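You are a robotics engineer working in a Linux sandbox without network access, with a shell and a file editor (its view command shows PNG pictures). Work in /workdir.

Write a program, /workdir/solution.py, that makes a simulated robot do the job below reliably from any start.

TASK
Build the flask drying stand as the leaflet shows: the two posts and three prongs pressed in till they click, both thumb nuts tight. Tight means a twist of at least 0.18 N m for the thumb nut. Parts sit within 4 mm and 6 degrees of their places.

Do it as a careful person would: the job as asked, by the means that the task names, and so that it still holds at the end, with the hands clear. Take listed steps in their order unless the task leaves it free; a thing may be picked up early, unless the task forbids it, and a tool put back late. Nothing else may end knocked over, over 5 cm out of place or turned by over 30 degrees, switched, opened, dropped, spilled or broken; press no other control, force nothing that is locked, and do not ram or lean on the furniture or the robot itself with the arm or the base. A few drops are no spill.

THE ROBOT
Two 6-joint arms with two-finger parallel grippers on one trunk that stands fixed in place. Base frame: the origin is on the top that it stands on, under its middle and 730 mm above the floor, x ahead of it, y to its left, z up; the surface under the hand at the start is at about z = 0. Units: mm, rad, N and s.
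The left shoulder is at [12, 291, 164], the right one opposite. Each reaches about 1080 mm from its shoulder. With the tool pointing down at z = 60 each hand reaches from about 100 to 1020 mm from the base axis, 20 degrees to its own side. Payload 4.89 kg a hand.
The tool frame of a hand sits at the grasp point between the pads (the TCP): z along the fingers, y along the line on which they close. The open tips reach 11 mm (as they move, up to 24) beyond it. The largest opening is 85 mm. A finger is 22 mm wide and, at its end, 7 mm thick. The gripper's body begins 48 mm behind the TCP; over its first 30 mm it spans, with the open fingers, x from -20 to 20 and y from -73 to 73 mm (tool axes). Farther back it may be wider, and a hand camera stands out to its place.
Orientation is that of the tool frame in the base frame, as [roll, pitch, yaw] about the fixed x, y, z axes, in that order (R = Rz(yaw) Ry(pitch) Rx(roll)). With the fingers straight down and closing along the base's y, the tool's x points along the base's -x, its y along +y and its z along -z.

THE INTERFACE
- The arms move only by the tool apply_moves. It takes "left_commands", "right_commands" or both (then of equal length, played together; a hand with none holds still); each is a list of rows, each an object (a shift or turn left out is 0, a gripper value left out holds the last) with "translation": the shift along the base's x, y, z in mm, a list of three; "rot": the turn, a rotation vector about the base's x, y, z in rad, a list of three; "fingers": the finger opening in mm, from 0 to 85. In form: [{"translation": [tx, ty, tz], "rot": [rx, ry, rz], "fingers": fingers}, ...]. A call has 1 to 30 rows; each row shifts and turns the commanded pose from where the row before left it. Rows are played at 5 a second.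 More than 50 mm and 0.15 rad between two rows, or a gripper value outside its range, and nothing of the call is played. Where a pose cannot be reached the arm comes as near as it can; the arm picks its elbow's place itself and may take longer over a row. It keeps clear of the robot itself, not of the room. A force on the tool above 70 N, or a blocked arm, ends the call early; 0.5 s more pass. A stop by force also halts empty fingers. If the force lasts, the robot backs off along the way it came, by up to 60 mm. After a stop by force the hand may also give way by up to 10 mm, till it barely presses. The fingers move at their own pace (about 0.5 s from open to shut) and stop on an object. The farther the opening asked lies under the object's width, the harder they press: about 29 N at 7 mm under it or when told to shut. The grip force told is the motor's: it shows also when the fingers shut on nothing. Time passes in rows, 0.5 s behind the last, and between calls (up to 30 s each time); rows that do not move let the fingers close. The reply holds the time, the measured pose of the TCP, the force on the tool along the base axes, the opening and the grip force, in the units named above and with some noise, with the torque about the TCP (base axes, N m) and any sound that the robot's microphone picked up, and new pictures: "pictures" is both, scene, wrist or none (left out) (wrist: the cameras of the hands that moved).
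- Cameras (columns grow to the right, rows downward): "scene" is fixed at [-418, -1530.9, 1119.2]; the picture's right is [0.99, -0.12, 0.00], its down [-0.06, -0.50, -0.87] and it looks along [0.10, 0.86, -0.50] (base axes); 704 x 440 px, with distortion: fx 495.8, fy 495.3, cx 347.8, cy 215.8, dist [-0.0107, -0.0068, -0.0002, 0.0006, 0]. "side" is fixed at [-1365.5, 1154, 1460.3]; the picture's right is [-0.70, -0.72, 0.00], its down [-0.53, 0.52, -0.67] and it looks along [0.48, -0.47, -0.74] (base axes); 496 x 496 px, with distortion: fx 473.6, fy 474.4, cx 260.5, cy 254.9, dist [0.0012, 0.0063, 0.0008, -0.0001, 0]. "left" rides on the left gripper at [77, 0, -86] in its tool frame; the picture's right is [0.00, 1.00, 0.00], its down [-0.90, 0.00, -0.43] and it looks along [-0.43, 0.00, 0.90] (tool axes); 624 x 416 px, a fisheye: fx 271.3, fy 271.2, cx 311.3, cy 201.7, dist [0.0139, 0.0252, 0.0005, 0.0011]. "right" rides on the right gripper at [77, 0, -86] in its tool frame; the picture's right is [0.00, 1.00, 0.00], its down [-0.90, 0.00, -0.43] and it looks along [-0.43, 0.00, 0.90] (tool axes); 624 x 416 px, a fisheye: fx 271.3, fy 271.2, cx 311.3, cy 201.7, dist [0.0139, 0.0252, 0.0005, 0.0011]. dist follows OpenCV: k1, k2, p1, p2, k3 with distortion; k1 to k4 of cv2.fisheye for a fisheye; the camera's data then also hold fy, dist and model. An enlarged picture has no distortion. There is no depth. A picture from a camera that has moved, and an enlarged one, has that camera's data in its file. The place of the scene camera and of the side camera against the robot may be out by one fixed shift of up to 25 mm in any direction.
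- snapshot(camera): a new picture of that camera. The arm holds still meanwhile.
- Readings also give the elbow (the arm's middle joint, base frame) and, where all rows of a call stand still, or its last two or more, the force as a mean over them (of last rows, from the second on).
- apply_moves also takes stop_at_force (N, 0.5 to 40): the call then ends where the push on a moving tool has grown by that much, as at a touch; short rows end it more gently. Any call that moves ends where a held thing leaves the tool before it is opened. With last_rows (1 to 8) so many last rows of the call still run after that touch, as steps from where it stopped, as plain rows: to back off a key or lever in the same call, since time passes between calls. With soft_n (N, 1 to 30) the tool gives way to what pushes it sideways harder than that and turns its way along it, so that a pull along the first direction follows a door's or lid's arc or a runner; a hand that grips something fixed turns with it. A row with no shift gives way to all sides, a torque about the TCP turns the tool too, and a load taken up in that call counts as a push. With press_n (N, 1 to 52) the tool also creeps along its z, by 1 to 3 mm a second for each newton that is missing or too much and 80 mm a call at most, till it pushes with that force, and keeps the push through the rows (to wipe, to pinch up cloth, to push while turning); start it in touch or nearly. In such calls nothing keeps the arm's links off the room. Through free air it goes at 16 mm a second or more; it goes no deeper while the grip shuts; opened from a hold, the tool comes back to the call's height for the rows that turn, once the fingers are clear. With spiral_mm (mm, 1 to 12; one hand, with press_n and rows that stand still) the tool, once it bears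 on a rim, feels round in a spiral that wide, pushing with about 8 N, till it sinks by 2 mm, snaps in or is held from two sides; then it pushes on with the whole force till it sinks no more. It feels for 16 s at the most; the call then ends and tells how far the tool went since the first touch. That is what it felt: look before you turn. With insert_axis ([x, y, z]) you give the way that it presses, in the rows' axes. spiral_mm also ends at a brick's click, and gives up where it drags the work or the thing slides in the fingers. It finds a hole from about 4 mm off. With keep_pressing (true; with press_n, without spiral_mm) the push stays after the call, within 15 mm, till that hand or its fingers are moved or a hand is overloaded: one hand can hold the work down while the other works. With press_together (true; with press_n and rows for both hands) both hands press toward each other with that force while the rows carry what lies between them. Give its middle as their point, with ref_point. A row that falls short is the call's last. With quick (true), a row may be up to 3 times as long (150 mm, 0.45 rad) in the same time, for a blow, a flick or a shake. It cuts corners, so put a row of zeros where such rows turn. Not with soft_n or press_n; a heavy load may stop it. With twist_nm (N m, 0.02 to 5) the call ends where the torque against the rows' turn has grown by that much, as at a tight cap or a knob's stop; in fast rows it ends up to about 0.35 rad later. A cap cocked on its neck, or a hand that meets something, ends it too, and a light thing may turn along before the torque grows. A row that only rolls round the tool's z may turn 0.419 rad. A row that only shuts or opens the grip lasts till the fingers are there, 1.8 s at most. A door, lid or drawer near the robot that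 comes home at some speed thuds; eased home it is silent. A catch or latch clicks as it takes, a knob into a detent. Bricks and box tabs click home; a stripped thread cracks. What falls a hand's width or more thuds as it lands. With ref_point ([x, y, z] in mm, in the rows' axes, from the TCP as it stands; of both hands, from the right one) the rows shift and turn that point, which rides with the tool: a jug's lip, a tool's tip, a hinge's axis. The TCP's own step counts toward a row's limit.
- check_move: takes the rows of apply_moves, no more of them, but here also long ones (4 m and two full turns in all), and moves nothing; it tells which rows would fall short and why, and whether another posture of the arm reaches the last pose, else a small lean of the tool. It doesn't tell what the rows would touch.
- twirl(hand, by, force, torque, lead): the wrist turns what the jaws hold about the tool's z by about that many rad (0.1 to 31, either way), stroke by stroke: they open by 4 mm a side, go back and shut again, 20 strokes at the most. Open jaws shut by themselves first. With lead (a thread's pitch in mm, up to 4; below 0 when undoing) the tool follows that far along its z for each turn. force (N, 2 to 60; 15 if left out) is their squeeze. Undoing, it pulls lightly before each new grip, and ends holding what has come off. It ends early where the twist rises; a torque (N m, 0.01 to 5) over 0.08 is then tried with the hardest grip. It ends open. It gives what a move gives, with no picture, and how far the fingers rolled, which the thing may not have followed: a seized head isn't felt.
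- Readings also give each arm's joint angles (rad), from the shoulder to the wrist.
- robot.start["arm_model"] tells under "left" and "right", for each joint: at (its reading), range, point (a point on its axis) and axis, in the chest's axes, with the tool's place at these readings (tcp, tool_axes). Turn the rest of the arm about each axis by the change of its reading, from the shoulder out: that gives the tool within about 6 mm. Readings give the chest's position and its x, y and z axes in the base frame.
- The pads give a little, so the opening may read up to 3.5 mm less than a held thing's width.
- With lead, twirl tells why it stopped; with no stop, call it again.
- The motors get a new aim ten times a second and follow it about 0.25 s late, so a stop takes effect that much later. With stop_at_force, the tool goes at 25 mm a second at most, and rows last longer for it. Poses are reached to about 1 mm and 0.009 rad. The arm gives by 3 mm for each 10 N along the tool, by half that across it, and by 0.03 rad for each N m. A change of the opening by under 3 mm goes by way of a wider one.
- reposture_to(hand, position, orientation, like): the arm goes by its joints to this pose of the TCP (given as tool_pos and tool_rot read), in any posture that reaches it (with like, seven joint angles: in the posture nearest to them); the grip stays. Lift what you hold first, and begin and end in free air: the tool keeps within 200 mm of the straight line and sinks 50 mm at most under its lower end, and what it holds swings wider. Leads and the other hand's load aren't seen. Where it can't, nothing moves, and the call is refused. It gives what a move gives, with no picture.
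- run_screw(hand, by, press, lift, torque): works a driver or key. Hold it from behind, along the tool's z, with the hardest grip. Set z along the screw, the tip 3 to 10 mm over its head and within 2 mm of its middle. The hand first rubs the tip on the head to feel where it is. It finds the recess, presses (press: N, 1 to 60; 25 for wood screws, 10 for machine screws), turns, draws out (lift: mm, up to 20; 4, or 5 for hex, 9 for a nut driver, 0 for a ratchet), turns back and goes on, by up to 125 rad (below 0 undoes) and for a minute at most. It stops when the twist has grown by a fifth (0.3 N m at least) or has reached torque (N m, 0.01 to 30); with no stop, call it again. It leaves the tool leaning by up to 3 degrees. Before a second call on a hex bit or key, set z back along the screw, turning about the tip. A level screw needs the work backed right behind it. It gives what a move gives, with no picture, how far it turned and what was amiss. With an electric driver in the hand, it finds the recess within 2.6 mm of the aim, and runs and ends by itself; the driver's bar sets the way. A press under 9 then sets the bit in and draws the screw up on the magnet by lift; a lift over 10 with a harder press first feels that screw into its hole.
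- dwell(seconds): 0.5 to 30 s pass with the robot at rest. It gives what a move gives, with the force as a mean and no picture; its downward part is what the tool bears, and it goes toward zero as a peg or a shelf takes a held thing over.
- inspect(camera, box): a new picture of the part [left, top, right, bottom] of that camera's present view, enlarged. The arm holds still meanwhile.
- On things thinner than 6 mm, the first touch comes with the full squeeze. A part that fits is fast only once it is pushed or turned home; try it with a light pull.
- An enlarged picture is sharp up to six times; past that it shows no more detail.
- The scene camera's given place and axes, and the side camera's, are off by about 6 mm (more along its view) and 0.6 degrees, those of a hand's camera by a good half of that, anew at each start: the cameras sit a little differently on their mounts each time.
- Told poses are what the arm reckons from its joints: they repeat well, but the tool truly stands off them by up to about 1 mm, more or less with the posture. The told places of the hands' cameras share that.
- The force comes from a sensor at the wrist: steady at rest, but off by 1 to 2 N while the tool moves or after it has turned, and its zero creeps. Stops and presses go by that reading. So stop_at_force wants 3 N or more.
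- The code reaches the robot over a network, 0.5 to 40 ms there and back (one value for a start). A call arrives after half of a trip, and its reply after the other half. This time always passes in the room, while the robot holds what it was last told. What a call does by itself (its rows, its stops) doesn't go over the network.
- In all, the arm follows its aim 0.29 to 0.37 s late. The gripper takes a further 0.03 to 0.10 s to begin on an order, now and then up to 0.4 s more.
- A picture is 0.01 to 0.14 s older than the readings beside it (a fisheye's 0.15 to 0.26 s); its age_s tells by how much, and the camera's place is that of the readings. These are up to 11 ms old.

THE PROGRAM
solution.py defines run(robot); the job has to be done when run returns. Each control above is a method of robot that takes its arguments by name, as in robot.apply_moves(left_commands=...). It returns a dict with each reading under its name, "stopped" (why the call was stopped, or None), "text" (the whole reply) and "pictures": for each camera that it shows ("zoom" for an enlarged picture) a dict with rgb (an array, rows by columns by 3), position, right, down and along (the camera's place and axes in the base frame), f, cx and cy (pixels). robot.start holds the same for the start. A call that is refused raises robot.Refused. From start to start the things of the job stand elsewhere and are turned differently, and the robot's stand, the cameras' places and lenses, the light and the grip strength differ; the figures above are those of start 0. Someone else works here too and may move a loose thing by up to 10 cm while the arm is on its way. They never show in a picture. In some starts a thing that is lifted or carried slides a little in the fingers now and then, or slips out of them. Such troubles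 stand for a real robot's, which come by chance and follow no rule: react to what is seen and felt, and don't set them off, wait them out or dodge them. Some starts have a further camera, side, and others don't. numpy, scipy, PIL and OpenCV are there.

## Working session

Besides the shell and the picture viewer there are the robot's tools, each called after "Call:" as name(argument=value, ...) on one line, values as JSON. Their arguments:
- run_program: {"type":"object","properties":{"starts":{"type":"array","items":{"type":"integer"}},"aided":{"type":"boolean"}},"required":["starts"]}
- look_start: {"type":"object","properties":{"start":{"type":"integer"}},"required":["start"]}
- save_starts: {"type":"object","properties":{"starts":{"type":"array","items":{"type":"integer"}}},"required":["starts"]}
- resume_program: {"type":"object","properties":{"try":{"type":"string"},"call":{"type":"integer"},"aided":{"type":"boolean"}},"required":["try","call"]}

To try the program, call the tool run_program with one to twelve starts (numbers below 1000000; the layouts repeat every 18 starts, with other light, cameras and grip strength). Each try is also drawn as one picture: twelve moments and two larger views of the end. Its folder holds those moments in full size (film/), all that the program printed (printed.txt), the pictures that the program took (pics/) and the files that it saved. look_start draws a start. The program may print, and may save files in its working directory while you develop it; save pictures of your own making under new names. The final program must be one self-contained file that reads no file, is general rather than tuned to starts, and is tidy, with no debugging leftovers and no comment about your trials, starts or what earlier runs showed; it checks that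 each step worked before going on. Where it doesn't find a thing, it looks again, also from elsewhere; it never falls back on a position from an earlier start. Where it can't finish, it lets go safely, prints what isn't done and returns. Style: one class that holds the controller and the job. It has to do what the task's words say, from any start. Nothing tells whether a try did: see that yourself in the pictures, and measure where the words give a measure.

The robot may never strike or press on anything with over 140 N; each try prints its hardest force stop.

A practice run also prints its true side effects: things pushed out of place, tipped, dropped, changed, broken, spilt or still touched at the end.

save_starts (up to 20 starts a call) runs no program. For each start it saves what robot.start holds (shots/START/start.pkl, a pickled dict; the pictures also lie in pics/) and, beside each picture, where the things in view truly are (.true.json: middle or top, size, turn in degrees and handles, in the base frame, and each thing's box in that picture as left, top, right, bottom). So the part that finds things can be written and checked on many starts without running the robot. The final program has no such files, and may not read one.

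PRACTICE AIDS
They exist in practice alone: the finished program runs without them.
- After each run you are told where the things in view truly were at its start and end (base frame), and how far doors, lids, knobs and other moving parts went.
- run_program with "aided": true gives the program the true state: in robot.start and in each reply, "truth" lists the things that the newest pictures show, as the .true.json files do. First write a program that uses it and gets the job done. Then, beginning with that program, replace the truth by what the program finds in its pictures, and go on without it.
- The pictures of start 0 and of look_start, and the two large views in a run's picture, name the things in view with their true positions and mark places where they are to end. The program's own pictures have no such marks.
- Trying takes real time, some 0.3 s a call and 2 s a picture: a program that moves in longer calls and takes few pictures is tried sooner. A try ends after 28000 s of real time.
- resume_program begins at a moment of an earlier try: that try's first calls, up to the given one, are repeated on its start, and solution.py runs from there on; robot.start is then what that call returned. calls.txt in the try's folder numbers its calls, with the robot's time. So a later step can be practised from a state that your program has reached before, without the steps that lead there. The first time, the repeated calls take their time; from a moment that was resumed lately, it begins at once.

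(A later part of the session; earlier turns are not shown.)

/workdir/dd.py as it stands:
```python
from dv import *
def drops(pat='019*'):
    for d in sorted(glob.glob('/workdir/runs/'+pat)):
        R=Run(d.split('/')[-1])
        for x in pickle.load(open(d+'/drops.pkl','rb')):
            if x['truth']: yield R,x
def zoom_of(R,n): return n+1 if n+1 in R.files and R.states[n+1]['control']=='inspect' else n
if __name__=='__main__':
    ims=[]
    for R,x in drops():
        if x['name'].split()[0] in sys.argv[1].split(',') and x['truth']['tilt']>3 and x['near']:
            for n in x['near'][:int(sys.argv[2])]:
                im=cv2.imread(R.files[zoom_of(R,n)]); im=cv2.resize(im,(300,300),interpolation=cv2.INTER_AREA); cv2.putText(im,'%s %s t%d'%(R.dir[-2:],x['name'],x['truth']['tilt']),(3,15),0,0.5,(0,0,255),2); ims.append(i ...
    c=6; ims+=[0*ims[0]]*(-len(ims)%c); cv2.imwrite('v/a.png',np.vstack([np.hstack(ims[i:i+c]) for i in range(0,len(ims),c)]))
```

View /workdir/v/a.png

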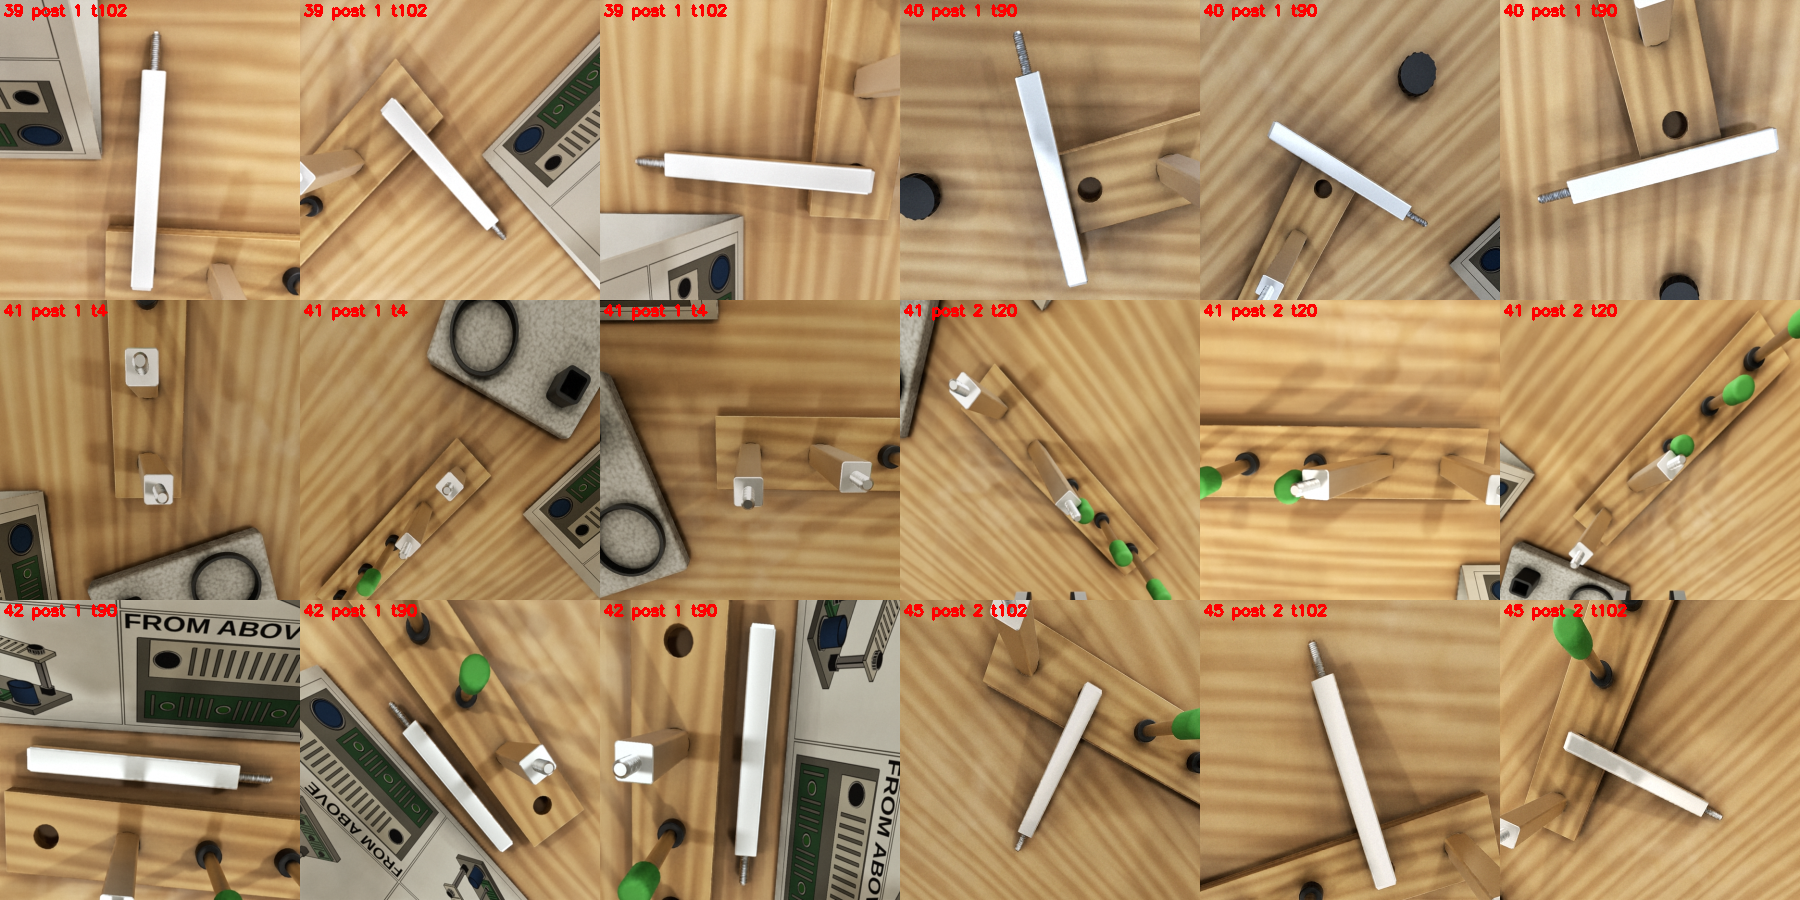

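```bash
cd /workdir && python3 dd.py prong 1 && cp v/a.png v/b.png && python3 dd.py nut,cup,grid,shelf 1
```

```text
(no output)
```

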